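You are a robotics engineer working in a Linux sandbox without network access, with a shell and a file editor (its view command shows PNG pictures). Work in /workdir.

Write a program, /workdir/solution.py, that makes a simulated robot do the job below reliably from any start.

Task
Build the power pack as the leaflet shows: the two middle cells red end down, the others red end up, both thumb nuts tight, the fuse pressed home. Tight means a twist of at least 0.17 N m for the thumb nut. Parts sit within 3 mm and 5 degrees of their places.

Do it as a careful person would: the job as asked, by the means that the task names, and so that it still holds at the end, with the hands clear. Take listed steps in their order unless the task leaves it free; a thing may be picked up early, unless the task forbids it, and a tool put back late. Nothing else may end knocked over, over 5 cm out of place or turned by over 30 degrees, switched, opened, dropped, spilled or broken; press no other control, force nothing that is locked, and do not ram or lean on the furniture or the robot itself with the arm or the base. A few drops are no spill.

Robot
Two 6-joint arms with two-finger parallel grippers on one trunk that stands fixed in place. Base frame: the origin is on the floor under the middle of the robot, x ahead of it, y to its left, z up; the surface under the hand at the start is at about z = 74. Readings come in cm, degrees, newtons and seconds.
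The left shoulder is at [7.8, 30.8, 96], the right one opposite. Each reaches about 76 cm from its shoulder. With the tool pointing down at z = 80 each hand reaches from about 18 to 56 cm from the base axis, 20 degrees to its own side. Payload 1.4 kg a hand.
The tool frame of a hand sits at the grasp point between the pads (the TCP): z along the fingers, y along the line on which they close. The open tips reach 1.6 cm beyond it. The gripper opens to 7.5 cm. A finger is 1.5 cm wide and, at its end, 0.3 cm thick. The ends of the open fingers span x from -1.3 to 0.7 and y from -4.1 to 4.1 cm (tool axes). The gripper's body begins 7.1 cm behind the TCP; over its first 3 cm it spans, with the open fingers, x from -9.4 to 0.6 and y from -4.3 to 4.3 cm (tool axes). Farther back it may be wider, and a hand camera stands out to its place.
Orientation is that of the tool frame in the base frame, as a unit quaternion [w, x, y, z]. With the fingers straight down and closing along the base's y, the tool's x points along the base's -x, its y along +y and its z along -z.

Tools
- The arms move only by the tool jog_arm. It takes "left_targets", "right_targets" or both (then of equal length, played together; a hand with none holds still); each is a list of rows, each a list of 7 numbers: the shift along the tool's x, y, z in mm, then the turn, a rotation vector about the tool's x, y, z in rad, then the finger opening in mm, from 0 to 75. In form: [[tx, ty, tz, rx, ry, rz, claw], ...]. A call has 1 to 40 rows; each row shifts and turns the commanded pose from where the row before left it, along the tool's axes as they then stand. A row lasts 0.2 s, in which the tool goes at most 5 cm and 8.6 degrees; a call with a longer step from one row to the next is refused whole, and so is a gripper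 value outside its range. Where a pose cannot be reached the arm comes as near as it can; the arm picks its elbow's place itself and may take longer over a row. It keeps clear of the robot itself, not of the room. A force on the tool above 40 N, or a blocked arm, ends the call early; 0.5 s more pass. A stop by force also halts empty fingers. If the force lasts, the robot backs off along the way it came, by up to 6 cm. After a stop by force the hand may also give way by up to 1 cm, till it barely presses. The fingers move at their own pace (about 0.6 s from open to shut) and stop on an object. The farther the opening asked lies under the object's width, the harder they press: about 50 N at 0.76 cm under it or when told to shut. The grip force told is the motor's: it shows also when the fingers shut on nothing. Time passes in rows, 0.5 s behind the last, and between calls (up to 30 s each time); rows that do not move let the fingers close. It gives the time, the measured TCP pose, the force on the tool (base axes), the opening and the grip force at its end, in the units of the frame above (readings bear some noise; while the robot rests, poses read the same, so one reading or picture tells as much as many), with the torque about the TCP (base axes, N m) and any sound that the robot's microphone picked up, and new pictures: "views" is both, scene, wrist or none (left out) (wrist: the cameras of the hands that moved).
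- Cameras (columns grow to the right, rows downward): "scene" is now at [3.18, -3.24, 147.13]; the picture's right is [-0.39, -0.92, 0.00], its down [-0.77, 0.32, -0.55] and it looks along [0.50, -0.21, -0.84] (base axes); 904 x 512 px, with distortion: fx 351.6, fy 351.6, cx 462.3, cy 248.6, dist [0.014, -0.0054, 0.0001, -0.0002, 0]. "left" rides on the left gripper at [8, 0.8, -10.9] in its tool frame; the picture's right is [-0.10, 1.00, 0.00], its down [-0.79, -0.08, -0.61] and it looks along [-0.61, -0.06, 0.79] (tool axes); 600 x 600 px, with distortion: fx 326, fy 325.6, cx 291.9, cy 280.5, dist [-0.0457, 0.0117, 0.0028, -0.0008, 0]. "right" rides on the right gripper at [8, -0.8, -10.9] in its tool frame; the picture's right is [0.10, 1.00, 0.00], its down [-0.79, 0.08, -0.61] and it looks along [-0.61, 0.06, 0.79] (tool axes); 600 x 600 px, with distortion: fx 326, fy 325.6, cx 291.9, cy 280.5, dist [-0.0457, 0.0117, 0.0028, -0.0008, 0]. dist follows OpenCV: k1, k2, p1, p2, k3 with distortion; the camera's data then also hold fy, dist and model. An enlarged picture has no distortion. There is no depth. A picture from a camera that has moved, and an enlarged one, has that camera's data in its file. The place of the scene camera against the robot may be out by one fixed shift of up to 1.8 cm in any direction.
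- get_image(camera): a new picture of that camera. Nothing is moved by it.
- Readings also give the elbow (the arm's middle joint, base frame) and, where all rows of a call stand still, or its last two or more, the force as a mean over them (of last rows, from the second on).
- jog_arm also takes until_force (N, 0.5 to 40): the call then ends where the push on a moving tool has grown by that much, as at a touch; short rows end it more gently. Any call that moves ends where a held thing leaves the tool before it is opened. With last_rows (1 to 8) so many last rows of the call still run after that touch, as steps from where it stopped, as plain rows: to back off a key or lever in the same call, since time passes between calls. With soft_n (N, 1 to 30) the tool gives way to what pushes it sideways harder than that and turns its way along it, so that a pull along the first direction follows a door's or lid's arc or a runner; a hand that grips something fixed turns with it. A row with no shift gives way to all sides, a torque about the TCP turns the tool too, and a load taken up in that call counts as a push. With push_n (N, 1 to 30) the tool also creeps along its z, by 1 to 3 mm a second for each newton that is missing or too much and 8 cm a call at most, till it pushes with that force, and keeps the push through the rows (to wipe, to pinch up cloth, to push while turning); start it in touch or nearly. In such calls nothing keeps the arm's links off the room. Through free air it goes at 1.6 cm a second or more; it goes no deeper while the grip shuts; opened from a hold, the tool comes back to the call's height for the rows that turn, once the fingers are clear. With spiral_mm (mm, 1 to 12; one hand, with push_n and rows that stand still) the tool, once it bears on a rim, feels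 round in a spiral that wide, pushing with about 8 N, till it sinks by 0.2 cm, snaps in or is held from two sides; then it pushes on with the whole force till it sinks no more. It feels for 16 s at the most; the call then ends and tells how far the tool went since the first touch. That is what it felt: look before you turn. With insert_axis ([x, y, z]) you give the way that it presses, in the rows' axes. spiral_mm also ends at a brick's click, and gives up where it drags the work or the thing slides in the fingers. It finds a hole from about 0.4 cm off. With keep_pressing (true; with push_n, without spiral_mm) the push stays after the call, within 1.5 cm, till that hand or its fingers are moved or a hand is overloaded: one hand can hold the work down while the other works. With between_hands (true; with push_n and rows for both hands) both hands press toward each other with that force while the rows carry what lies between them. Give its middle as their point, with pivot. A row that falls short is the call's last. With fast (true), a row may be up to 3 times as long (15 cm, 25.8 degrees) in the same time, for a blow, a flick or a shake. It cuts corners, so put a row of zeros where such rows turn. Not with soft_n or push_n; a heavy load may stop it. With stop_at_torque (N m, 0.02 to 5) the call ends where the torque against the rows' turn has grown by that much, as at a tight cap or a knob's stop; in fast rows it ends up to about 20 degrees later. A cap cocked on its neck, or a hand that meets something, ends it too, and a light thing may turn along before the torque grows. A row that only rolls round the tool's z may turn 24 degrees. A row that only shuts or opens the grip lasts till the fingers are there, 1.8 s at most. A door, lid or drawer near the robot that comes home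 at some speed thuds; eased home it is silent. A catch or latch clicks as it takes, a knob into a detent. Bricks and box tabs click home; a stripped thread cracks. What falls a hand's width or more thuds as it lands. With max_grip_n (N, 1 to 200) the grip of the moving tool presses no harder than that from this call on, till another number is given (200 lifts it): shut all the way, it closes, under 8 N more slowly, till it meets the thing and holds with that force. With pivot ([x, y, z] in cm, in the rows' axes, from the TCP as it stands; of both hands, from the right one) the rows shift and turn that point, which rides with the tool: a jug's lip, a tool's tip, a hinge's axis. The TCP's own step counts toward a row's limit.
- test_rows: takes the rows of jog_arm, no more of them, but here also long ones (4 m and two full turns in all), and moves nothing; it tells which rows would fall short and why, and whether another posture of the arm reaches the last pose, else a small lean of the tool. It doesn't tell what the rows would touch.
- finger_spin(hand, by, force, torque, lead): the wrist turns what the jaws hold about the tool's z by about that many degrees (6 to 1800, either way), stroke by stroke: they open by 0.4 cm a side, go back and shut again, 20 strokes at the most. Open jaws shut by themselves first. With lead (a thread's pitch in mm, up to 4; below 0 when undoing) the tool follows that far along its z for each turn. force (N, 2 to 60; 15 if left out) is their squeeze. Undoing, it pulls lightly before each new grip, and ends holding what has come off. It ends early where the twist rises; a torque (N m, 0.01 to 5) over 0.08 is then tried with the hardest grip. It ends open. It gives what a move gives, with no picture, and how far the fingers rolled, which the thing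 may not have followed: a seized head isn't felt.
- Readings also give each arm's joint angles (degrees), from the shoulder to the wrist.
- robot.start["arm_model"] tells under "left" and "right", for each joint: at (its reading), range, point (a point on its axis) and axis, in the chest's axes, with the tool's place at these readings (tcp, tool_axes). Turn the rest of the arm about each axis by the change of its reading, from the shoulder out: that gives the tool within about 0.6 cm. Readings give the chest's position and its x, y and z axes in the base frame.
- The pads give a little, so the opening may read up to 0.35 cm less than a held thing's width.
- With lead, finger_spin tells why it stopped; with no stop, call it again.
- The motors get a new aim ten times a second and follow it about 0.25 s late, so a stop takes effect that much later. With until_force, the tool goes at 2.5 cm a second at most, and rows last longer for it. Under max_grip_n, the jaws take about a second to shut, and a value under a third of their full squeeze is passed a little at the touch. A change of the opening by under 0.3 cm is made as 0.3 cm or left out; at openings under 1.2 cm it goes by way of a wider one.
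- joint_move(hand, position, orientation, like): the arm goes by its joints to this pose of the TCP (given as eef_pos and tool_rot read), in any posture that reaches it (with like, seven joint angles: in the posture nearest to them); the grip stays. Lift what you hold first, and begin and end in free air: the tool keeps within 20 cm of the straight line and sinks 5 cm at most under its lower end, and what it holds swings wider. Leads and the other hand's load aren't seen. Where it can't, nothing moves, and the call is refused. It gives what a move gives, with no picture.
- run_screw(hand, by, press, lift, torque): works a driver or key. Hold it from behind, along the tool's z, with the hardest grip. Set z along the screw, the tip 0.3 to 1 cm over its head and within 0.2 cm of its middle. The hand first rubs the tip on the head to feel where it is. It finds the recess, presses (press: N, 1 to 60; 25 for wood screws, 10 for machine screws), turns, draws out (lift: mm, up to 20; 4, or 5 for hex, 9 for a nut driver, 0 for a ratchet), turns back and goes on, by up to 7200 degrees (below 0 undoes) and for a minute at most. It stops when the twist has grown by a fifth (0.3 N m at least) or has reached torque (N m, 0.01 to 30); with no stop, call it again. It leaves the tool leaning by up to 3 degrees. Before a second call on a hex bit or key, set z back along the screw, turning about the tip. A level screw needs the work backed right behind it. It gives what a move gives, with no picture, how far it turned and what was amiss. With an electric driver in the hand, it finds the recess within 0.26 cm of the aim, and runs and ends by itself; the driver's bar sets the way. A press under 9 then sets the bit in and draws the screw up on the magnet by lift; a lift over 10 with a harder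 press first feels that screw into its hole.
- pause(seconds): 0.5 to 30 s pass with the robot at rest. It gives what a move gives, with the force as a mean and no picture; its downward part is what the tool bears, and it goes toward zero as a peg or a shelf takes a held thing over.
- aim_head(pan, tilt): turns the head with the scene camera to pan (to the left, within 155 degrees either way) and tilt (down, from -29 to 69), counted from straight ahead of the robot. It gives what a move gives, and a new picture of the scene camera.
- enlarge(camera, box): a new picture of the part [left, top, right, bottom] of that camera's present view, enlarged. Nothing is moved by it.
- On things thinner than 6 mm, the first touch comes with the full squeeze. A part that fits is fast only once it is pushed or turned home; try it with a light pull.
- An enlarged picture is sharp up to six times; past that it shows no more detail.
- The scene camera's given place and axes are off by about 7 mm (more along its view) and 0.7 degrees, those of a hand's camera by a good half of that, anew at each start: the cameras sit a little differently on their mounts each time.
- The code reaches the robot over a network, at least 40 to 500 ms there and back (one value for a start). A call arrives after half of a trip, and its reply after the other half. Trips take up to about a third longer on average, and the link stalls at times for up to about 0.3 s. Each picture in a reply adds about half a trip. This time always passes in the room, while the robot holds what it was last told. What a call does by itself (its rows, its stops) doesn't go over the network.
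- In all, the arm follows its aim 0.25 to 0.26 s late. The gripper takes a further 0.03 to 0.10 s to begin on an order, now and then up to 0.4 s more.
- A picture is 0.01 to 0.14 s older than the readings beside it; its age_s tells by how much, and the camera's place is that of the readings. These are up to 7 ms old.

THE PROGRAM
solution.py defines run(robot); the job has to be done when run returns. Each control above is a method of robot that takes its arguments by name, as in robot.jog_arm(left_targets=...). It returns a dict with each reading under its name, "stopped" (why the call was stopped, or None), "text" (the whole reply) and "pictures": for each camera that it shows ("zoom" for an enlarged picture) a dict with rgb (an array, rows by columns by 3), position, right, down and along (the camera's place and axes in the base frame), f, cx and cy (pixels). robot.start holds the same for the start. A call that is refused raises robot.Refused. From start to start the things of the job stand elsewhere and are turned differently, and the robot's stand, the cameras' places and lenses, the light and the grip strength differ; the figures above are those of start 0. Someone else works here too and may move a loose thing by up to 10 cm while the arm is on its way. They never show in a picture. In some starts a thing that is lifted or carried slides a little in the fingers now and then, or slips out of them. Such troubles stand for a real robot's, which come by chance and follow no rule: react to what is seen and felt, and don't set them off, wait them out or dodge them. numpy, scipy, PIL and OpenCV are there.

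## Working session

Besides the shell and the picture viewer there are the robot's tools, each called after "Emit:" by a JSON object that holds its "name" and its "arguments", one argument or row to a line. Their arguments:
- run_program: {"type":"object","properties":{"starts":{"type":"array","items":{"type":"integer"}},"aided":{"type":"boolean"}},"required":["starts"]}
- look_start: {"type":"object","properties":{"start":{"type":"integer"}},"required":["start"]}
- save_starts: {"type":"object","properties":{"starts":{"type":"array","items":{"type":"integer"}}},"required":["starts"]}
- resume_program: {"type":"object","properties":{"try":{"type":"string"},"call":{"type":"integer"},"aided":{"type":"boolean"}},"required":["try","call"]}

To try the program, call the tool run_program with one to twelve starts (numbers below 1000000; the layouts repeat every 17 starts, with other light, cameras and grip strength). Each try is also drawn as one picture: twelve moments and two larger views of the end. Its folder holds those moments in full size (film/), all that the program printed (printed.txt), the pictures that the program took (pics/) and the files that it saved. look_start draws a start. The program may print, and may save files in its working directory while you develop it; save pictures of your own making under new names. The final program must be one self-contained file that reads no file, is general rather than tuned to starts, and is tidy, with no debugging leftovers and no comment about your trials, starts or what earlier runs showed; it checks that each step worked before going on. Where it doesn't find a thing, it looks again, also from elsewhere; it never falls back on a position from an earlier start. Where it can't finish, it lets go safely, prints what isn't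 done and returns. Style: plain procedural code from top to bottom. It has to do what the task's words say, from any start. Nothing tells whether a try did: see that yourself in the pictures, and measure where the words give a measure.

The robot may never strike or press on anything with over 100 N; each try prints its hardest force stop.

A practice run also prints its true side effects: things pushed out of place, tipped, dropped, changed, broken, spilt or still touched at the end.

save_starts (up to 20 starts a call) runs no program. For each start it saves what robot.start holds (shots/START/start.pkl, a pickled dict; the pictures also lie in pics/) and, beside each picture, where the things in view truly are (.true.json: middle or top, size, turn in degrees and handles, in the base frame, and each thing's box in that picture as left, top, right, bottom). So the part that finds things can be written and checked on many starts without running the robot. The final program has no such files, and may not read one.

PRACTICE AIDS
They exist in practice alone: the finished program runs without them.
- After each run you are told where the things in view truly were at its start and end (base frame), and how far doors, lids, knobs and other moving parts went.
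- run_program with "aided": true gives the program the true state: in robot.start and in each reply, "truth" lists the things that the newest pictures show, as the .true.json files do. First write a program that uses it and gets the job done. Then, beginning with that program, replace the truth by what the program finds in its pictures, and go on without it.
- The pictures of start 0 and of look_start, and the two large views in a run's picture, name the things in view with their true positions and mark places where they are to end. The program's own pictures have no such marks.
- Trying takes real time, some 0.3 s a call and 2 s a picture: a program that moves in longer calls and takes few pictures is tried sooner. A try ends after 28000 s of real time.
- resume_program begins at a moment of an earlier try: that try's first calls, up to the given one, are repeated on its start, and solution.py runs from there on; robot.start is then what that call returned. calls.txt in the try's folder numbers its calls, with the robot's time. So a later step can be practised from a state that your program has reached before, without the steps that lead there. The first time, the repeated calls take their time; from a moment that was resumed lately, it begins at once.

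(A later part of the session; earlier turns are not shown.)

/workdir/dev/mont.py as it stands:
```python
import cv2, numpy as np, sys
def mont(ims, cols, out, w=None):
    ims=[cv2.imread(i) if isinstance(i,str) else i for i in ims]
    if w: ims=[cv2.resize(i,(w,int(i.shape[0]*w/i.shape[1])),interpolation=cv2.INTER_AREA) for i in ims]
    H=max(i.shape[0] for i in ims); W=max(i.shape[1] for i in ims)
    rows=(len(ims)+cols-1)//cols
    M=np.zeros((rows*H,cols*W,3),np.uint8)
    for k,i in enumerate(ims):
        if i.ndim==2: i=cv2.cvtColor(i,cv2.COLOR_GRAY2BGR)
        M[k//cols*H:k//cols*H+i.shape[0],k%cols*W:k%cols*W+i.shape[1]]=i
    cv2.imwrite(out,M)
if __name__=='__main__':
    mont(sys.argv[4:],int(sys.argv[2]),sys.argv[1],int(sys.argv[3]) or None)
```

```bash
cd /workdir/dev; cat lg.sh; ls /workdir/runs/057_start2019 | head -50; grep -n "nut" /workdir/runs/057_start2019/log.txt | head -70 | cut -c1-200
```

```text
#!/bin/bash
# lg.sh RUN from to [grep -v pattern]
awk -F'[][|]' -v a=$2 -v b=$3 '$2>=a&&$2<=b' /workdir/runs/$1/log.txt | sed 's/np.float64//g; s/array//g; s/  */ /g; s/\[ /[/g' | grep -v "SAVED" | grep -Ev "${4:-XXXX}" | cut -c1-${W:-170}
calls.txt
d001_29.jpg
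d002_32.jpg
d003_37.jpg
d004_39.jpg
d005_45.jpg
d006_49.jpg
d007_52.jpg
d008_58.jpg
d009_65.jpg
d010_68.jpg
d011_73.jpg
d012_75.jpg
d013_89.jpg
d014_92.jpg
d015_97.jpg
d016_100.jpg
d017_105.jpg
d018_108.jpg
d019_119.jpg
d020_122.jpg
d021_127.jpg
d022_130.jpg
d023_134.jpg
d024_137.jpg
d025_140.jpg
d026_145.jpg
d027_148.jpg
d028_152.jpg
d029_155.jpg
d030_158.jpg
d031_163.jpg
d032_166.jpg
d033_171.jpg
d034_173.jpg
d035_176.jpg
d036_181.jpg
d037_186.jpg
d038_191.jpg
d039_193.jpg
d040_198.jpg
d041_202.jpg
d042_205.jpg
d043_210.jpg
d044_213.jpg
d045_221.jpg
d046_224.jpg
d047_226.jpg
d048_228.jpg
d049_230.jpg
12:[29|70]   found [('board', [34.3, -24.3, 75.9]), ('rest', [45.9, -28.2, 75.0]), ('wide cap', [29.6, -39.5, 74.7]), ('narrow cap', [62.0, -37.2, 74.6]), ('cell', [56.6, 9.3, 77.5]), ('cell', [28.0, 
15:[29|70] PLAN (array([48.9, -6.4]), np.float64(-136.0), np.float64(38.1)) (array([38. , -7.5]), np.float64(-111.0), np.float64(0.9)) [('nut', array([ 37., -12.])), ('nut', array([35., -3.]))] 18.9s
16:[29|70] > pick_up nut right
18:[32|94]   locate nut True [0.94] moved [-0.16 -0.03  0.07] turn [0.18 0.58 3.15] at [ 36.39 -12.45  74.06]
19:[35|100]   grasp right nut lean 0 miss [-0.1  -0.02 -0.13  0.51 -0.15 -0.04] w 2.21 q [ 34.  41. 102.  37.  -0. -35.]
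20:[37|102]   hold nut score [0.91, 0.98] change [ 0.03  0.01 -0.06  0.04 -0.33  0.04] vs grip [-0.07  0.01 -0.19  0.04 -0.48  0.04] w 2.21
21:[37|102] > put_down right nut
22:[39|105]   hold nut score [0.97] change [ 0. -0.  0. -0.  0.  0.] vs grip [-0.07  0.01 -0.19  0.04 -0.48  0.04] w 2.21
23:[42|112] PLAN (array([48.9, -6.4]), np.float64(-136.0), np.float64(38.1)) (array([38. , -7.5]), np.float64(-111.0), np.float64(0.9)) [('nut', array([35., -3.]))] 5.3s
24:[42|112] > pick_up nut right
26:[45|120]   locate nut True [0.96] moved [-0.16 -0.06  0.18] turn [-0.05  0.37 -1.35] at [34.36 -3.23 74.16]
27:[47|123]   grasp right nut lean 0 miss [-0.12  0.   -0.22  0.11 -0.2   0.08] w 2.16 q [ 44.  49.  87.  44.  -0. -10.]
28:[49|126]   hold nut score [0.97, 0.98] change [ 0.    0.01  0.01  0.08 -0.29 -0.07] vs grip [-0.11  0.01 -0.21  0.08 -0.5  -0.07] w 2.16
29:[49|126] > put_down right nut
31:[52|129]   hold nut score [0.96] change [-0. -0. -0. -0.  0.  0.] vs grip [-0.11  0.01 -0.21  0.08 -0.5  -0.07] w 2.16
213:[282|582]   locate nut True [0.99] moved [0.09 0.1  0.12] turn [ 0.46 -0.71  0.46] at [27.99 -0.85 74.24]
254:[323|654] == seat_part thumb nut 1
255:[323|654] > pick_up nut right
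256:[325|659]   locate nut True [0.98] moved [0.02 0.01 0.04] turn [ 0.29  0.39 -1.07] at [ 27.94 -21.02  74.09]
257:[327|663]   grasp right nut lean 10 miss [-0.05  0.02 -0.01  0.02 -0.01  0.19] w 2.23 q [ 24.  17. 143.  13.  -6. -35.]
258:[329|665]   hold nut score [0.15, 0.94] change [-0.06 -0.02 -0.07 -0.85 -0.39  0.1 ] vs grip [-0.11 -0.02 -0.08 -0.85 -0.41  0.1 ] w 2.21
259:[331|670]   hold nut score [0.92, 0.97] change [ 0.02 -0.01 -0.04 -0.5   1.12  0.1 ] vs grip [-0.08 -0.03 -0.12 -1.35  0.72  0.21] w 2.21
261:[334|674]   hold nut score [0.91, 0.91] change [-0.  0.  0.  0.  0. -0.] vs grip [-0.08 -0.03 -0.12 -1.35  0.72  0.21] w 2.18
264:[336|678]   hold nut score [0.88, 0.9] change [-0.  0.  0.  0.  0. -0.] vs grip [-0.08 -0.03 -0.12 -1.35  0.72  0.21] w 2.18
267:[338|681]   hold nut score [0.91, 0.91] change [ 0.  0.  0. -0. -0. -0.] vs grip [-0.08 -0.03 -0.12 -1.35  0.72  0.21] w 2.18
270:[340|684]   hold nut score [0.93, 0.93] change [-0. -0.  0.  0.  0. -0.] vs grip [-0.08 -0.03 -0.12 -1.35  0.72  0.21] w 2.18
273:[342|688]   hold nut score [0.9, 0.91] change [-0.  0. -0. -0.  0. -0.] vs grip [-0.08 -0.03 -0.12 -1.35  0.72  0.21] w 2.18
276:[344|691]   hold nut score [0.91, 0.89] change [-0. -0.  0.  0.  0.  0.] vs grip [-0.08 -0.03 -0.12 -1.35  0.72  0.21] w 2.18
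279:[345|694]  ENTER thumb nut 1 [0 0] False [-0.08  0.06  0.77  0.   -0.01 -0.05] [-4.6, -3.6, -0.7]
280:[348|698]   hold nut score [0.91, 0.91] change [-0. -0.  0.  0.  0. -0.] vs grip [-0.08 -0.03 -0.12 -1.35  0.72  0.21] w 2.16
283:[350|702]   hold nut score [0.89, 0.91] change [-0.  0.  0. -0.  0. -0.] vs grip [-0.08 -0.03 -0.12 -1.35  0.72  0.21] w 2.16
286:[352|705]   hold nut score [0.92, 0.92] change [-0. -0.  0.  0.  0.  0.] vs grip [-0.08 -0.03 -0.12 -1.35  0.72  0.21] w 2.16
289:[353|708]  ENTER thumb nut 1 [0 0] False [-0.    0.01  0.78 -0.02 -0.14 -0.06] [-0.3, 0.3, 3.3]
290:[356|712]   hold nut score [0.91, 0.93] change [ 0.  0.  0. -0.  0. -0.] vs grip [-0.08 -0.03 -0.12 -1.35  0.72  0.21] w 2.16
293:[358|716]   hold nut score [0.9, 0.9] change [ 0. -0.  0.  0.  0. -0.] vs grip [-0.08 -0.03 -0.12 -1.35  0.72  0.21] w 2.16
296:[359|718]  ENTER thumb nut 1 [0.08 0.  ] False [ 0.01  0.    0.79  0.11  0.1  -0.18] [0.6, 0.6, 3.5]
297:[362|723]   hold nut score [0.9, 0.92] change [-0.  0. -0.  0.  0. -0.] vs grip [-0.08 -0.03 -0.12 -1.35  0.72  0.21] w 2.16
300:[364|726]   hold nut score [0.89, 0.89] change [-0.  0. -0.  0. -0. -0.] vs grip [-0.08 -0.03 -0.12 -1.35  0.72  0.21] w 2.16
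303:[365|729]  ENTER thumb nut 1 [-0.08  0.  ] False [-0.12 -0.01  0.77 -0.03  0.27 -0.06] [-2.1, -1.7, 2.1]
304:[368|734]   hold nut score [0.88, 0.88] change [-0.  0. -0.  0. -0.  0.] vs grip [-0.08 -0.03 -0.12 -1.35  0.72  0.21] w 2.16
307:[370|737]   hold nut score [0.91, 0.91] change [-0.  0. -0. -0. -0. -0.] vs grip [-0.08 -0.03 -0.12 -1.35  0.72  0.21] w 2.16
310:[372|740]   hold nut score [0.88, 0.91] change [-0. -0.  0.  0. -0.  0.] vs grip [-0.08 -0.03 -0.12 -1.35  0.72  0.21] w 2.16
313:[373|743]  ENTER thumb nut 1 [0.   0.08] False [-0.05  0.06  0.78  0.16  0.28  0.03] [-5.0, -4.1, 0.1]
314:[376|748]   hold nut score [0.89, 0.91] change [-0. -0. -0. -0.  0.  0.] vs grip [-0.08 -0.03 -0.12 -1.35  0.72  0.21] w 2.16
317:[378|751]   hold nut score [0.91, 0.92] change [-0. -0. -0. -0. -0. -0.] vs grip [-0.08 -0.03 -0.12 -1.35  0.72  0.21] w 2.16
320:[380|754]   hold nut score [0.88, 0.89] change [-0. -0. -0. -0. -0. -0.] vs grip [-0.08 -0.03 -0.12 -1.35  0.72  0.21] w 2.16
323:[382|757]   hold nut score [0.9, 0.9] change [-0.  0. -0.  0. -0.  0.] vs grip [-0.08 -0.03 -0.12 -1.35  0.72  0.21] w 2.16
326:[383|760]  ENTER thumb nut 1 [-0.   -0.08] False [0.01 0.01 0.76 0.07 0.09 0.26] [-6.5, -4.5, 0.9]
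327:[386|765]   hold nut score [0.9, 0.92] change [-0. -0. -0. -0. -0. -0.] vs grip [-0.08 -0.03 -0.12 -1.35  0.72  0.21] w 2.16
330:[388|768]   hold nut score [0.92, 0.92] change [ 0.  0. -0. -0.  0. -0.] vs grip [-0.08 -0.03 -0.12 -1.35  0.72  0.21] w 2.16
333:[389|770]  ENTER thumb nut 1 [0.06 0.06] False [ 0.01  0.14  0.74 -0.05  0.29 -0.12] [-3.4, -1.8, 1.6]
334:[392|775]   hold nut score [0.9, 0.9] change [-0. -0. -0.  0.  0. -0.] vs grip [-0.08 -0.03 -0.12 -1.35  0.72  0.21] w 2.16
337:[394|778]   hold nut score [0.93, 0.93] change [-0.  0. -0. -0. -0. -0.] vs grip [-0.08 -0.03 -0.12 -1.35  0.72  0.21] w 2.16
340:[395|781]  ENTER thumb nut 1 [-0.06 -0.06] False [-0.18 -0.07  0.79  0.26  0.07  0.04] [-6.0, -4.2, 0.7]
341:[398|786]   hold nut score [0.9, 0.91] change [-0.  0. -0. -0. -0. -0.] vs grip [-0.08 -0.03 -0.12 -1.35  0.72  0.21] w 2.16
344:[400|789]   hold nut score [0.91, 0.91] change [-0.  0. -0.  0.  0.  0.] vs grip [-0.08 -0.03 -0.12 -1.35  0.72  0.21] w 2.16
347:[402|792]   hold nut score [0.9, 0.91] change [-0. -0. -0. -0.  0.  0.] vs grip [-0.08 -0.03 -0.12 -1.35  0.72  0.21] w 2.16
350:[403|795]  ENTER thumb nut 1 [0.15 0.  ] False [ 0.18  0.02  0.78 -0.06  0.34 -0.04] [-4.5, -3.6, 0.5]
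351:[406|800]   hold nut score [0.91, 0.91] change [-0.  0. -0. -0. -0. -0.] vs grip [-0.08 -0.03 -0.12 -1.35  0.72  0.21] w 2.16
354:[408|803]   hold nut score [0.92, 0.93] change [-0. -0. -0.  0. -0. -0.] vs grip [-0.08 -0.03 -0.12 -1.35  0.72  0.21] w 2.16
357:[410|806]   hold nut score [0.93, 0.92] change [-0.  0. -0. -0.  0. -0.] vs grip [-0.08 -0.03 -0.12 -1.35  0.72  0.21] w 2.16
360:[411|809]  ENTER thumb nut 1 [-0.15  0.  ] False [-0.14  0.    0.77  0.14  0.02  0.32] [-4.6, -2.7, 1.4]
361:[414|814]   hold nut score [0.9, 0.92] change [ 0. -0. -0. -0. -0. -0.] vs grip [-0.08 -0.03 -0.12 -1.35  0.72  0.21] w 2.16
364:[416|817]   hold nut score [0.92, 0.93] change [-0.  0. -0.  0. -0.  0.] vs grip [-0.08 -0.03 -0.12 -1.35  0.72  0.21] w 2.16
367:[417|819]  ENTER thumb nut 1 [0.   0.15] False [-0.1   0.19  0.82 -0.02  0.25  0.04] [-1.9, -0.9, 1.8]
368:[420|824]   hold nut score [0.89, 0.88] change [ 0.  0. -0.  0.  0.  0.] vs grip [-0.08 -0.03 -0.12 -1.35  0.72  0.21] w 2.16
371:[422|827]   hold nut score [0.95, 0.95] change [-0.  0. -0. -0. -0.  0.] vs grip [-0.08 -0.03 -0.12 -1.35  0.72  0.21] w 2.16
374:[424|830]   hold nut score [0.91, 0.93] change [-0.  0. -0.  0. -0.  0.] vs grip [-0.08 -0.03 -0.12 -1.35  0.72  0.21] w 2.16
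377:[426|834]   hold nut score [0.93, 0.93] change [-0.  0. -0. -0.  0. -0.] vs grip [-0.08 -0.03 -0.12 -1.35  0.72  0.21] w 2.16
380:[427|836]  ENTER thumb nut 1 [-0.   -0.15] False [ 0.   -0.16  0.78 -0.06 -0.12  0.34] [-4.1, -2.8, 0.8]
```

```bash
cd /workdir/dev; W=200 ./lg.sh 057_start2019 323 347 | head -40; W=200 ./lg.sh 057_start2019 428 640 "hold nut|pack|trim" | head -70; cat show.py; ls /workdir/runs/057_start2019 | grep -E "_3[23][0-9]\.jpg|_34[0-9]"
```

```text
[323|654] pack score [0.81] change [-0.03 -0.02 0.07 -0.27 -0.51 0.2 ]
[323|654] SEAT board [-0.01 0.02 -0.01] tilt 0.8 [0.81, 0.93, 0.93, 0.92, 0.92, 0.64]
[323|654] == seat_part thumb nut 1
[323|654] > pick_up nut right
[325|659] locate nut True [0.98] moved [0.02 0.01 0.04] turn [0.29 0.39 -1.07] at [27.94 -21.02 74.09]
[327|663] grasp right nut lean 10 miss [-0.05 0.02 -0.01 0.02 -0.01 0.19] w 2.23 q [24. 17. 143. 13. -6. -35.]
[329|665] hold nut score [0.15, 0.94] change [-0.06 -0.02 -0.07 -0.85 -0.39 0.1 ] vs grip [-0.11 -0.02 -0.08 -0.85 -0.41 0.1 ] w 2.21
[331|670] hold nut score [0.92, 0.97] change [0.02 -0.01 -0.04 -0.5 1.12 0.1 ] vs grip [-0.08 -0.03 -0.12 -1.35 0.72 0.21] w 2.21
[331|670] pack score [0.79] change [-0.1 -0.09 -0.07 -0.09 -0.11 -0.01]
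[334|674] hold nut score [0.91, 0.91] change [-0. 0. 0. 0. 0. -0.] vs grip [-0.08 -0.03 -0.12 -1.35 0.72 0.21] w 2.18
[334|674] pack score [0.66] change [0.13 0.17 -0. 0.12 0.02 -0.25]
[334|674] trim [-0.39 0.11] 0.04
[336|678] hold nut score [0.88, 0.9] change [-0. 0. 0. 0. 0. -0.] vs grip [-0.08 -0.03 -0.12 -1.35 0.72 0.21] w 2.18
[336|678] pack score [0.7] change [0.02 0.01 0.02 0.03 -0.06 -0.12]
[336|678] trim [-0.03 0.09] 0.04
[338|681] hold nut score [0.91, 0.91] change [0. 0. 0. -0. -0. -0.] vs grip [-0.08 -0.03 -0.12 -1.35 0.72 0.21] w 2.18
[338|681] pack score [0.7] change [-0.01 -0.04 0.01 -0.02 0.01 0.03]
[338|681] trim [-0.03 0.08] 0.01
[340|684] hold nut score [0.93, 0.93] change [-0. -0. 0. 0. 0. -0.] vs grip [-0.08 -0.03 -0.12 -1.35 0.72 0.21] w 2.18
[340|684] pack score [0.71] change [-0.05 -0.06 -0.01 -0.1 0.06 0.01]
[340|684] trim [-0.02 -0.15] -0.0
[342|688] hold nut score [0.9, 0.91] change [-0. 0. -0. -0. 0. -0.] vs grip [-0.08 -0.03 -0.12 -1.35 0.72 0.21] w 2.18
[342|688] pack score [0.71] change [0. 0.02 -0.01 0.09 -0.06 0.11]
[342|688] trim [-0.02 -0.18] -0.0
[344|691] hold nut score [0.91, 0.89] change [-0. -0. 0. 0. 0. 0.] vs grip [-0.08 -0.03 -0.12 -1.35 0.72 0.21] w 2.18
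[344|691] pack score [0.72] change [-0.01 0.04 0.01 0.06 0.06 0.06]
[344|691] trim [-0.01 0.04] -0.03
[345|694] ENTER thumb nut 1 [0 0] False [-0.08 0.06 0.77 0. -0.01 -0.05] [-4.6, -3.6, -0.7]
[437|853] ENTER thumb nut 1 [0.11 0.11] False [0.09 0.16 0.77 0.06 -0.05 -0.15] [-2.3, 0.0, 2.7]
[449|874] ENTER thumb nut 1 [-0.11 -0.11] False [-0.03 -0.1 0.75 -0.12 0.04 0.13] [-5.3, -2.7, 0.5]
[450|876] TROUBLE the thumb nut 1 does not go into its place
[450|876] at place_part < seat_part < persist
[450|876] > clear_hands
[453|880] > renew_aim right
[455|885] > renew_aim left
[456|886] > survey
[461|887] locate rest True [0.89] moved [0. 0. 0.02] turn [0.04 0.04 0.02] at [45.92 -28.18 74.04]
[461|887] locate holder True [1.0] moved [-0.21 0.03 0.15] turn [0.17 0.24 -0.51] at [45.6 11.93 74.3 ]
[461|887] locate fuse True [0.9] moved [-0.01 0.01 0.04] turn [0.11 0.19 0.16] at [52.76 -17.58 74.5 ]
[461|887] locate nut True [0.82] moved [-0.04 -0.04 -0.11] turn [-0.07 0.12 1.25] at [27.95 -0.88 74.13]
[461|887] found [] missing []
[469|905] ENTER thumb nut 1 [0 0] False [-0.07 0.07 0.81 0.14 0.14 0.04] [-6.9, -3.7, 1.2]
[473|912] ENTER thumb nut 1 [0 0] False [-0.07 0.05 0.76 0.2 0.14 0.06] [-1.7, -1.6, 1.1]
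[489|939] ENTER thumb nut 1 [0.08 0. ] False [-0.07 -0. 0.77 -0.06 0.27 -0.13] [-3.1, -1.3, 2.4]
[495|950] ENTER thumb nut 1 [-0.08 0. ] False [-0.09 0.01 0.78 0.4 0.25 0.05] [-5.4, -3.8, 1.5]
[505|968] ENTER thumb nut 1 [0. 0.08] False [-0.04 0.04 0.78 -0.21 -0.49 0.16] [-2.1, -2.0, 2.0]
[511|978] ENTER thumb nut 1 [-0. -0.08] False [-0.04 -0.05 0.76 -0.09 0.15 0.28] [-7.7, -5.8, 2.3]
[519|992] ENTER thumb nut 1 [0.06 0.06] False [0.1 0.07 0.79 -0.14 -0.11 -0. ] [-4.7, -2.8, 1.2]
[529|1010] ENTER thumb nut 1 [-0.06 -0.06] False [-0.08 -0.05 0.76 0.21 -0.12 0.33] [-3.5, -2.5, 1.6]
[533|1017] ENTER thumb nut 1 [0.15 0. ] False [0.09 -0.01 0.75 0.02 0.29 0.01] [-4.4, -3.9, 2.4]
[541|1031] ENTER thumb nut 1 [-0.15 0. ] False [-0.2 -0. 0.75 0.1 0.14 0.18] [-5.3, -2.3, 1.4]
[545|1038] ENTER thumb nut 1 [0. 0.15] False [0.04 0.14 0.8 0.23 0.2 0.34] [-3.5, -2.8, 1.9]
[549|1046] ENTER thumb nut 1 [-0. -0.15] False [-0.04 -0.15 0.74 0.05 0.35 0.12] [-6.3, -4.5, -0.5]
[553|1053] ENTER thumb nut 1 [0.11 0.11] False [0.1 0.12 0.77 0.14 0.2 0.14] [-3.6, -2.8, 2.1]
[561|1067] ENTER thumb nut 1 [-0.11 -0.11] False [-0.11 -0.11 0.76 0.03 -0. 0.55] [-5.4, -4.4, 1.6]
[562|1069] TROUBLE the thumb nut 1 does not go into its place
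[562|1069] at place_part < seat_part < persist
[562|1069] > clear_hands
[565|1073] > renew_aim right
[567|1078] > renew_aim left
[568|1079] > survey
[573|1080] locate rest True [0.88] moved [0.02 -0. 0. ] turn [0.05 0.12 0.06] at [45.93 -28.18 74.02]
[573|1080] locate holder True [1.0] moved [-0.21 0.03 0.15] turn [0.16 0.24 -0.51] at [45.6 11.93 74.3 ]
[573|1080] locate fuse True [0.9] moved [-0.01 0.01 0.04] turn [0.07 0.17 0.11] at [52.77 -17.58 74.49]
[573|1080] locate nut True [0.82] moved [-0.05 -0.03 -0.11] turn [-0. 0.01 3.13] at [27.95 -0.88 74.13]
[573|1080] found [] missing []
[573|1080] > put_down right
[578|1091] > pick_up nut right
[580|1093] locate nut True [0.97] moved [0.09 -0.07 -0.08] turn [-0.07 0.42 -1.43] at [31.5 -36.96 74.07]
[582|1097] grasp right nut lean 0 miss [0.09 0.08 0.12 0.04 0.07 0.49] w 2.14 q [-13. 29. 125. 27. 0. -12.]
[596|1121] ENTER thumb nut 1 [0 0] True [0.15 -0.16 0. -0.17 -0.7 0.36] [-7.7, -4.0, -3.1]
[597|1123] SINK True [0.07 -0.08 0.04 -0.15 -0.36 0.25] [2.1, 2.6, 0.9]
[600|1127] SEAT nut [-0.02 -0.19 0.29] tilt 0.7 [0.74, 0.74]
[600|1127] == g thumb nut 1
[600|1127] > tighten thumb nut 1
[600|1127] > renew_aim right
[603|1136] nut left 0.683 [38.66 -7.4 ] -110.9 []
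[604|1139] swing [160. 160.] P 0.0 at 160.2 w 3.95 off [0.17 0.03 -0.12] [-1.0, -0.2, 0.5] T -0.04
[606|1148] swing [160. 384.] P 6 at 383.8 w 2.29 off [-0.02 -0.06 0.1 ] [-2.7, 0.4, 5.0] T -0.01
[608|1155] swing [384. 160.] P 0.0 at 160.4 w 3.89 off [0.19 0.07 0.23] [4.0, 5.1, 1.3] T -0.05
[609|1155] nut left 0.614 [38.73 -7.47] -111.2 []
[611|1165] swing [160. 384.] P 6 at 383.7 w 2.29 off [0.01 -0.12 0.5 ] [0.7, 1.7, 4.0] T -0.02
[613|1172] swing [384. 160.] P 0.0 at 160.2 w 3.89 off [0.19 0.03 0.01] [2.0, 2.1, 1.0] T -0.03
[614|1172] nut left 0.587 [38.68 -7.42] -111.4 []
[616|1182] swing [160. 384.] P 6 at 383.3 w 2.29 off [0.15 -0.09 0.15] [2.1, 0.7, 5.0] T 0.06
[618|1188] swing [383. 160.] P 0.0 at 160.1 w 3.89 off [0.16 -0.01 -0.01] [0.4, 0.8, 0.4] T -0.03
[619|1188] nut left 0.490 [38.69 -7.46] -111.5 []
[621|1199] swing [160. 384.] P 6 at 383.6 w 2.27 off [0.09 -0.08 0.13] [1.8, 0.8, 4.7] T 0.02
[623|1205] swing [383. 160.] P 0.0 at 160.1 w 3.86 off [0.19 0.03 0.12] [4.2, 3.7, -0.7] T -0.03
[624|1205] nut left 0.451 [38.67 -7.41] -111.5 []
[625|1208] swing [160. 160.] P 0.0 at 160.1 w 3.86 off [0.14 0.11 0.05] [-3.1, -1.2, -1.1] T -0.02
[627|1217] swing [160. 384.] P 6 at 383.5 w 2.25 off [0.07 -0.07 0.25] [-0.3, 1.7, 3.4] T -0.01
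[629|1224] swing [383. 160.] P 0.0 at 160.2 w 3.95 off [0.19 -0.12 -0.11] [2.0, 2.1, 0.2] T 0.0
[630|1224] nut left 0.395 [38.65 -7.45] -111.6 []
[631|1226] swing [160. 160.] P 0.0 at 160.2 w 3.95 off [0.15 0.08 -0.02] [2.3, 2.5, 0.6] T 0.0
[633|1236] swing [160. 384.] P 6 at 383.7 w 2.21 off [0.01 -0.07 0.2 ] [-2.6, -0.9, 4.4] T -0.02
[635|1242] swing [384. 160.] P 0.0 at 160.2 w 3.91 off [0.18 -0.06 0.04] [2.9, 2.7, 0.6] T -0.07
[636|1242] nut left 0.334 [38.69 -7.48] -111.6 []
import sys,glob,cv2
sys.path.insert(0,'/workdir/dev')
from mont import mont
run=sorted(glob.glob('/workdir/runs/*%s*'%sys.argv[1]))[-1]
fs=[]
for a in sys.argv[2:]:
    if a.isdigit(): fs+=glob.glob(run+'/d%03d_*.jpg'%int(a))
    elif '-' in a and a.replace('-','').isdigit(): 
        x,y=map(int,a.split('-')); fs+=[f for k in range(x,y+1) for f in glob.glob(run+'/d%03d_*.jpg'%k)]
    else: fs+=sorted(glob.glob(run+'/'+a))
print([f.split('/')[-1] for f in fs])
n=len(fs); cols=1 if n==1 else 2 if n<=4 else 3 if n<=9 else 4
mont([cv2.imread(f) for f in fs],cols,'/workdir/dev/a.png',{1:800,2:560,3:430,4:350}[cols])
d075_323.jpg
d076_325.jpg
d077_329.jpg
d078_331.jpg
d079_334.jpg
d080_336.jpg
d081_338.jpg
d082_340.jpg
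d083_342.jpg
d084_344.jpg
d085_348.jpg
```

```bash
cd /workdir/dev; cat src/i_hand.py src/c_models.py
```

```text
# ----------------------------------------------------------------------------- moving about

def move(arm, path, speed, **options):
    stopped = drive(arm, paced(arm, path, speed), **options)
    need(not stopped, "the %s hand was stopped: %s" % (arm["hand"], stopped))


def glide(arm, T, speed=8.0, **options):
    """Moves the tool along a straight line."""
    path = straight(arm["hand"], tool(arm), T)
    need(path, "a move leaves the %s arm's reach" % arm["hand"])
    move(arm, path, speed, **options)


def fly(bench, arm, q):
    """Goes to these joint angles by a free way. An arm that has been missing its aim takes it afresh."""
    if abs(arm["sag"]).max() > 0.4:
        renew_aim(arm)
    move(arm, route(bench, arm, q), 24)
    if abs(arm["sag"]).max() > 0.4:
        renew_aim(arm)


def park(bench, arm):
    if abs(arm["q"] - park_pose(arm["hand"])).max() > 4:
        fly(bench, arm, park_pose(arm["hand"]))


def travel(bench, arm, T, alone=True):
    """Takes a hand to a pose through free air, by itself unless the other hand is to stay."""
    need(room(arm["hand"], T) > -1, "a place is out of the %s arm's reach" % arm["hand"])
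    if alone:
        park(bench, other_arm(bench, arm))
    fly(bench, arm, inverse(arm["hand"], T))


def lift(arm, height, up=UP, speed=7.0):
    """Lifts the tool along up, by height or as far as the arm reaches."""
    poses = [lifted(tool(arm), share * height, up) for share in (1, 0.85, 0.7, 0.55, 0.4)]
    glide(arm, next((T for T in poses if inverse(arm["hand"], T) is not None), poses[0]), speed)


# ----------------------------------------------------------------------------- close looks

def company(bench, but=()):
    """All known things but these, with the poses of the held ones brought up to date."""
    for arm in bench["arms"]:
        if arm["held"]:
            arm["held"]["pose"] = tool(arm) @ arm["hold"]
    return without(bench["things"], but)


def forget(bench, thing):
    bench["things"] = without(bench["things"], [thing])
    bench["last_seen"][thing["kind"]] = middle_of(thing)


def close_look(bench, arm, things, margin):
    """A picture of these things from a hand, in which the other hand is known to be in the way."""
    company(bench)
    picture = look(arm, np.concatenate([corners_of(shape_of(thing), thing["pose"]) for thing in things]), margin)
    other = other_arm(bench, arm)
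    if np.linalg.norm(tool(other)[:3, 3] - tool(arm)[:3, 3]) < 25:
        picture["own"] += placed(hand_outline(round(other["width"], 1)), inv(picture["frame"]) @ tool(other))
    return picture


def locate(bench, picture, thing, reach):
    """Finds a thing on the table again, within reach of where it was. Tells whether it is there."""
    kind, rest = thing["kind"], company(bench, [thing])
    turns = (0, -7, 7) if KINDS[kind]["period"] or thing["pose"][2, 2] ** 2 < 0.9 else (0,)
    spread = np.maximum(leeway(kind), (1, 1, 0.2, 5, 5, 8) if thing.get("askew") else (1, 1, 0.3, 1.2, 1.2, 1))
    T, score = track(picture, shape_of(thing), thing["pose"], turns, reach, rest, spread, slack=0.2)
    found = [T] * (score > 0.55)
    if kind == "nut" and 0.3 < score < 0.8:  # it may have tipped onto its rim
        found += spot(picture, kind, rest, footprint(corners_of(NUT, T)), least=max(score + 0.12, 0.7))
    thing["pose"] = found[-1] if found else thing["pose"]
    return bool(found)


def find_again(bench, part, picture, reach):
    if not locate(bench, picture, part, reach):
        forget(bench, part)
        raise Trouble("the %s is not where it was" % part["kind"])


def see_hold(bench, arm, picture, margin=0.05):
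    """Measures how a part lies between the fingers. A new pose must fit better than the last by margin.

    Tells whether the part is seen."""
    part, hand = arm["held"], tool(arm)
    shape, T, rest = shape_of(part), hand @ arm["hold"], company(bench, [part])
    others = in_sight(picture, T, 8, rest)
    best = (T, fit(picture, shape, T, hand, (1e-3,) * 6, others, (0.1,))[1] + margin)
    if best[1] < 1:
        best = max(best, fit(picture, shape, T, hand, (0.2, 0.15, 0.2, 1, 2.5, 1), others, (0.4, 0.2)), key=lambda f: f[1])
    if best[1] < 0.75:
        slid, score = track(picture, shape, T, (0, -8, 8, -16, 16), 1.5, rest, (0.5, 0.5, 0.15, 1, 1, 6),
                            hand[:3, :3] @ rx(90), 0.15)
        best = max(best, (slid, score - 0.08), key=lambda f: f[1])
    if best[1] > 0.4:
        arm["hold"] = inv(hand) @ best[0]
    return best[1] > 0.4


def check_hold(bench, arm, picture=None, margin=0.05):
    picture = picture or close_look(bench, arm, [arm["held"]], 1.5)
    need(see_hold(bench, arm, picture, margin), "the %s is not seen between the fingers" % arm["held"]["kind"])


def mounted(bench):
    """The parts that sit on the base."""
    return [thing for thing in bench["things"] if "seat" in thing]


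def set_base(bench, T):
    bench["base"]["pose"] = T
    for thing in mounted(bench):
        thing["pose"] = T @ thing["seat"]


def pack(bench):
    return [bench["base"]] + mounted(bench)


def pack_shape(bench):
    return BASE + [s for thing in mounted(bench) for s in placed(shape_of(thing), thing["seat"])]


def see_pack(bench, picture, reach=0.0):
    """Measures the pose of the base with all that sits on it: afresh within reach, or else with care from the last."""
    T, shape, rest = bench["base"]["pose"], pack_shape(bench), company(bench, pack(bench))
    found, score = fit(picture, shape, T, T @ pose(p=5 * UP), (0.2, 0.2, 0.15, 0.5, 0.5, 0.8) if not reach
                       else (0.6, 0.6, 0.4, 1.5, 1.5, 3), in_sight(picture, T, 11, rest), (max(reach / 4, 0.3), 0.2))
    if score < 0.7 and reach:
        found, score = max((found, score), track(picture, shape, T, (0, -6, 6), reach, rest, (1, 1, 0.4, 1.5, 1.5, 5)),
                           key=lambda f: f[1])
    need(score >= (0.5 if reach else 0.35), "the base is not where it was")
    if score >= 0.5:
        set_base(bench, found)


# ----------------------------------------------------------------------------- picking up and putting down

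def grasp(arm, part, grip, T, up, rise):
    """Comes onto a part along up, to tool pose T, and shuts the fingers on it."""
    for height in (rise, 2.0):
        above = lifted(T, height, up)
        if np.linalg.norm(np.cross(tool(arm)[:3, 3] - above[:3, 3], up)) > 0.25 or height < rise:
            glide(arm, above)
        glide(arm, T, 6, free=False)
        miss = difference(tool(arm), T)
        if (abs(miss[:3]) < (0.25, 0.35, 0.25)).all():
            break
    need((abs(miss[:3]) < (0.6, 0.7, 0.45)).all(), "the fingers do not get round the %s" % part["kind"])
    set_fingers(arm, 0)
    if not -0.45 < arm["width"] - grip["width"] < 0.25:
        set_fingers(arm, grip["width"] + PLAY)
        lift(arm, rise, up)
        raise Trouble("the fingers did not shut on the %s" % part["kind"])
    offset = difference(tool(arm), T) * (1, 0, 1, 0, 1, 0)
    part.update({flag: False for flag in ("askew", "fallen") if flag in part})
    arm.update(held=part, grip=grip, hold=nudge(np.eye(4), offset) @ inv(grip["tool"]))


def release(arm, up, rise, play=PLAY):
    """Opens the fingers and draws them off along up."""
    arm["held"] = None
    set_fingers(arm, arm["grip"]["width"] + play)
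    lift(arm, rise, up)


def pick_up(bench, part, plan):
    """Picks up a part as planned, unless a close look at it and at what is next to it shows no room for the fingers."""
    arm, grip, kind = bench["arms"][plan["hand"] == "left"], plan["grip"], part["kind"]
    arm["claw"] = min(grip["width"] + PLAY, 7.5)
    bench["tried"].append(grip)
    travel(bench, arm, lifted(plan["tool"], 3.5, plan["up"]))
    near = [thing for thing in standing(bench, [part] + pack(bench)) if thing["kind"] != "leaflet"
            and gap(hand_at(plan["tool"], arm["claw"]), [body_at(thing["kind"], thing["pose"])]) < 1.5]
    picture = close_look(bench, arm, [part], 3.5)
    find_again(bench, part, picture, 2.0)
    if "fallen" in part:
        part["pose"] = true_side(picture, kind, part["pose"], company(bench, [part]))
    for thing in near:
        locate(bench, picture, thing, 1.2)
    fresh = stance(arm["hand"], kind, part["pose"], grip, obstacles(bench, [part]), near=plan["tool"])
    if not fresh:
        grip["doubt"] += 0.6
        return
    grasp(arm, part, grip, fresh["tool"], fresh["up"], 3.5)
    lift(arm, 4.5 if part["pose"][2, 3] > TABLE + 4 else 3.0)
    check_hold(bench, arm, margin=-0.05)


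def put_down(bench, arm, job=None):
    """Sets what a hand holds on a free spot of the table."""
    company(bench)
    part, put = arm["held"], best_rest(bench, arm["held"], arm["hand"], arm["grip"], job)
    need(put, "there is no place to put the %s down" % part["kind"])
    travel(bench, arm, lifted(put["part"], 2.0) @ inv(arm["hold"]))
    see_hold(bench, arm, close_look(bench, arm, [part], 1.5))
    glide(arm, lifted(put["part"], -0.25) @ inv(arm["hold"]), 4, free=False)
    part["pose"] = pose(put["part"][:3, :3], (tool(arm) @ arm["hold"])[:3, 3])
    release(arm, UP, 3.5)


def drag(bench, part, hand, T, shift):
    """Draws a part out into the open, with the shut fingertips on top of it."""
    arm, before = bench["arms"][hand == "left"], middle_of(part)
    arm["claw"] = 3.0
    travel(bench, arm, lifted(T, 2.5))
    find_again(bench, part, close_look(bench, arm, [part], 3.5), 2.0)
    T = pose(p=(middle_of(part) - before) * (1, 1, 0)) @ T
    set_fingers(arm, 0)
    glide(arm, lifted(T, 0.8))
    glide(arm, lifted(T, -0.2), 3, free=False)
    glide(arm, lifted(pose(p=shift) @ T, -0.2), 3, free=False, press=3)
    lift(arm, 2.5)
    set_fingers(arm, 3.0)
    part["pose"] = pose(p=0.7 * shift) @ part["pose"]
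    find_again(bench, part, close_look(bench, arm, [part], 4.5), 0.7 * np.linalg.norm(shift) + 0.5)


def hand_over(bench, giver, place):
    """Passes a part to the other hand, which takes it from another side."""
    taker, part, take = other_arm(bench, giver), giver["held"], place["take"]
    bench["tried"].append(take)
    travel(bench, giver, place["part"] @ inv(giver["hold"]))
    check_hold(bench, giver)
    taker["claw"] = take["width"] + PLAY
    T = tool(giver) @ giver["hold"] @ place["turn"]
    travel(bench, taker, T @ lifted(take["tool"], 3.5, take["up"]), alone=False)
    picture = close_look(bench, taker, [part], 2.5)
    T, score = track(picture, shape_of(part), T, (0,), 1.5, [], (0.6, 0.6, 0.3, 0.5, 0.5, 0.5), picture["frame"][:3, :3], 0.15)
    need(score > 0.5, "the %s hand does not see the %s that it is to take" % (taker["hand"], part["kind"]))
    grasp(taker, part, take, T @ take["tool"], T[:3, :3] @ take["up"], 3.5)
    release(giver, (tool(giver) @ giver["hold"])[:3, :3] @ giver["grip"]["up"], 4.0)
    park(bench, giver)


# ----------------------------------------------------------------------------- the parts
# Each part's frame sits in the middle of its underside, with z up and x along the pack.

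COLUMN, ROW, POST = 2.7, 1.7, 5.61
SOCKETS = [(i * COLUMN, j * ROW) for i in (0, -1, 1) for j in (1, -1)]
POSTS = [(-POST, 0), (POST, 0)]


def decal(outline, z, colour, step=0.2):
    return prism(outline, z, z + 0.01, colour, step=step)


def white_plate(outline, height, holes):
    """Only the top of a white plate stands out from the table; its sides are in shade."""
    return [prism(outline, 0, height - 0.02, "none", holes), prism(outline, height - 0.02, height, "white", holes)]


BASE = [prism(outline_box(8.13, 4.42), 0, 1.1, "none"), decal(outline_box(8.115, 4.405), 1.11, "white", 0.3),
        prism(outline_box(4.29, 3.08, 0.37), 1.12, 2.6, "black", [(x, y, 1.0) for x, y in SOCKETS]),
        prism(outline_box(0.77, 1.27, 0.15, (7.41, 0)), 1.12, 2.31, "brass", bevel=0.12)]
BASE += [decal(outline_disc(0.62, at), 1.2, "white") for at in SOCKETS]
BASE += [prism(outline_disc(0.647, at, 6, np.pi / 6), 1.12, 6.25, "brass") for at in POSTS]
BASE += [prism(outline_disc(0.3, at, 16), 6.25, 9.87, "grey", bevel=0.08) for at in POSTS]
BASE += [decal(outline_box(*arm, at=(x, -3.8)), 1.12, "red") for x in (-COLUMN, COLUMN)
         for arm in ((0.415, 0.108), (0.108, 0.415))]
CELL = [prism(outline_disc(0.92), 0, 5.25, "green", bevel=0.05),
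        prism(outline_disc(0.92), 5.25, 6.5, "red", bevel=0.05),
        decal(outline_disc(0.415), 6.5, "grey"), decal(outline_disc(0.73), -0.01, "grey")]
FRAME = white_plate(outline_box(6.61, 2.985, 0.42), 0.8, [(*at, 0.965) for at in SOCKETS] + [(*at, 0.345) for at in POSTS])
FRAME += [prism(outline_box(6.61, 2.985, 0.42), -0.02, 0, "white", [(*at, 1.14) for at in SOCKETS] + [(*at, 0.345) for at in POSTS])]
WIDE = [prism(outline_box(2.6, 2.95, 0.5), 0, 1.2, "blue", bevel=0.03), decal(outline_box(2.01, 2.26), 1.2, "copper")]
NARROW = [prism(outline_box(1.25, 2.95, 0.5), 0, 1.2, "red", bevel=0.03), decal(outline_box(0.66, 2.26), 1.2, "copper")]
BOARD = [prism(outline_box(6.59, 2.485), 1.3, 1.6, "green", [(x, y, 0.378) for x, y in POSTS]),
         prism(outline_box(1.69, 0.585), 1.6, 2.87, "black"),
         prism(outline_box(1.085, 0.435, at=(-2.51, -1.85)), 1.6, 2.39, "white")]
BOARD += [prism(outline_box(0.4, 0.45, at=(x, 1.66)), 1.6, 1.82, "black") for x in (-0.6, 0.6, 1.8, 3.0)]
BOARD += [prism(outline_disc(0.6, at, 8), 0, 1.3, "none", [(*at, 0.378)]) for at in POSTS]
NUT = [prism(outline_disc(1.205), 0.43, 1.39, "brass", [(0, 0, 0.34)], step=0.15)]
NUT += placed([prism(outline_disc(0.68, n=16), -0.43, 0, "brass", [(0, 0, 0.34)], step=0.15)], pose(rx(180)))
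FUSE = [prism(outline_box(1.44, 0.45, 0.1), 1.19, 3.3, "orange", bevel=0.08, step=0.15)]
FUSE += [prism(outline_box(0.41, 0.03, at=(x, 0)), 0, 1.19, "grey", step=0.15) for x in (-0.83, 0.83)]
HOLDER = white_plate(outline_box(6.6, 4.6, 0.5), 1.6, [(x, y, 1.0) for x in (-4.6, 0, 4.6) for y in (-2.7, 2.7)])
REST = [prism(outline_box(8.75, 3.5), 0, 0.5, "wood", step=0.4),
        prism(outline_box(0.48, 3.2, at=(-6.6, 0)), 0.5, 1.6, "wood", step=0.4),
        prism(outline_box(0.48, 3.2, at=(1.4, 0)), 0.5, 1.6, "wood", step=0.4),
        prism(outline_box(0.9, 1.8, at=(6.85, 0)), 0.5, 2.1, "wood", step=0.4)]
LEAFLET = placed([prism(outline_box(15.1, 21.1, at=(15.1, 0)), -0.1, 0, "white", step=0.8)], pose(ry(-60)))
LEAFLET += [hull([(x, y, z) for x, z in ((0.4, 0), (15.5, 26), (24, 26), (24, 0)) for y in (-21, 21)], step=1.5)]


# ----------------------------------------------------------------------------- the hand

TIP = 1.5
FINGER = [(TIP, -0.45, 0.65, 0.27), (-1.2, -2.7, 0.68, 0.72), (-4.2, -5.3, 0.7, 2.1), (-7.1, -8.8, 0.7, 2.1)]


def block(xs, ys, zs):
    return hull([(x, y, z) for x in xs for y in ys for z in zs])


def fingers(opening, pad=0.0):
    """The fingers in the tool's frame, grown by pad."""
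    return [hull([(x, side * (opening / 2 + y), z + pad * (z > 0)) for z, x0, x1, thick in levels
                  for x in (x0 - pad, x1 + pad) for y in (-pad, thick + pad)])
            for side in (-1, 1) for levels in zip(FINGER, FINGER[1:])]


def fingertips():
    """The faces that make the outline of the wide open fingers, as the hand's camera sees it."""
    solids = []
    for side in (-1, 1):
        inner = ((0.65, 1.4), (-0.41, 1.4), (-1.61, 0.1), (-4.23, -3.9), (0.65, -3.9))
        solids.append(hull([(x, side * y, z) for x, z in inner for y in (3.765, 3.785)], "black", 0.08))
        for edge in (((1.4, 0.25), (-0.94, 0.67), (-3.9, 0.67)), ((0.06, 0.1), (-3.9, 1.88))):
            solids.append(hull([(x, side * (3.765 + y), z) for z, thick in edge for y in (0.01, thick)
                                for x in (0.62, 0.64)], "black", 0.08))
    return [dict(s, edges=s["edges"][s["edges"][:, 2] > -2.9]) for s in solids]


PALM = [block((-9.8, 1.2), (-5.2, 5.2), (-6.2, -10.2))]
WRIST = [block((6.3, 10), (-2.7, 2.7), (-9.2, -13.4)), block((-1, 8), (-1.5, 1.5), (-10, -14)),
         block((-8.4, -0.4), (-4, 4), (-10, -17)), block((-9.9, 1.1), (-5.5, 5.5), (-14, -28))]
ROBOT_PLATE = [block((-10, 17), (-48, 48), (81.5, 86.5))]
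```

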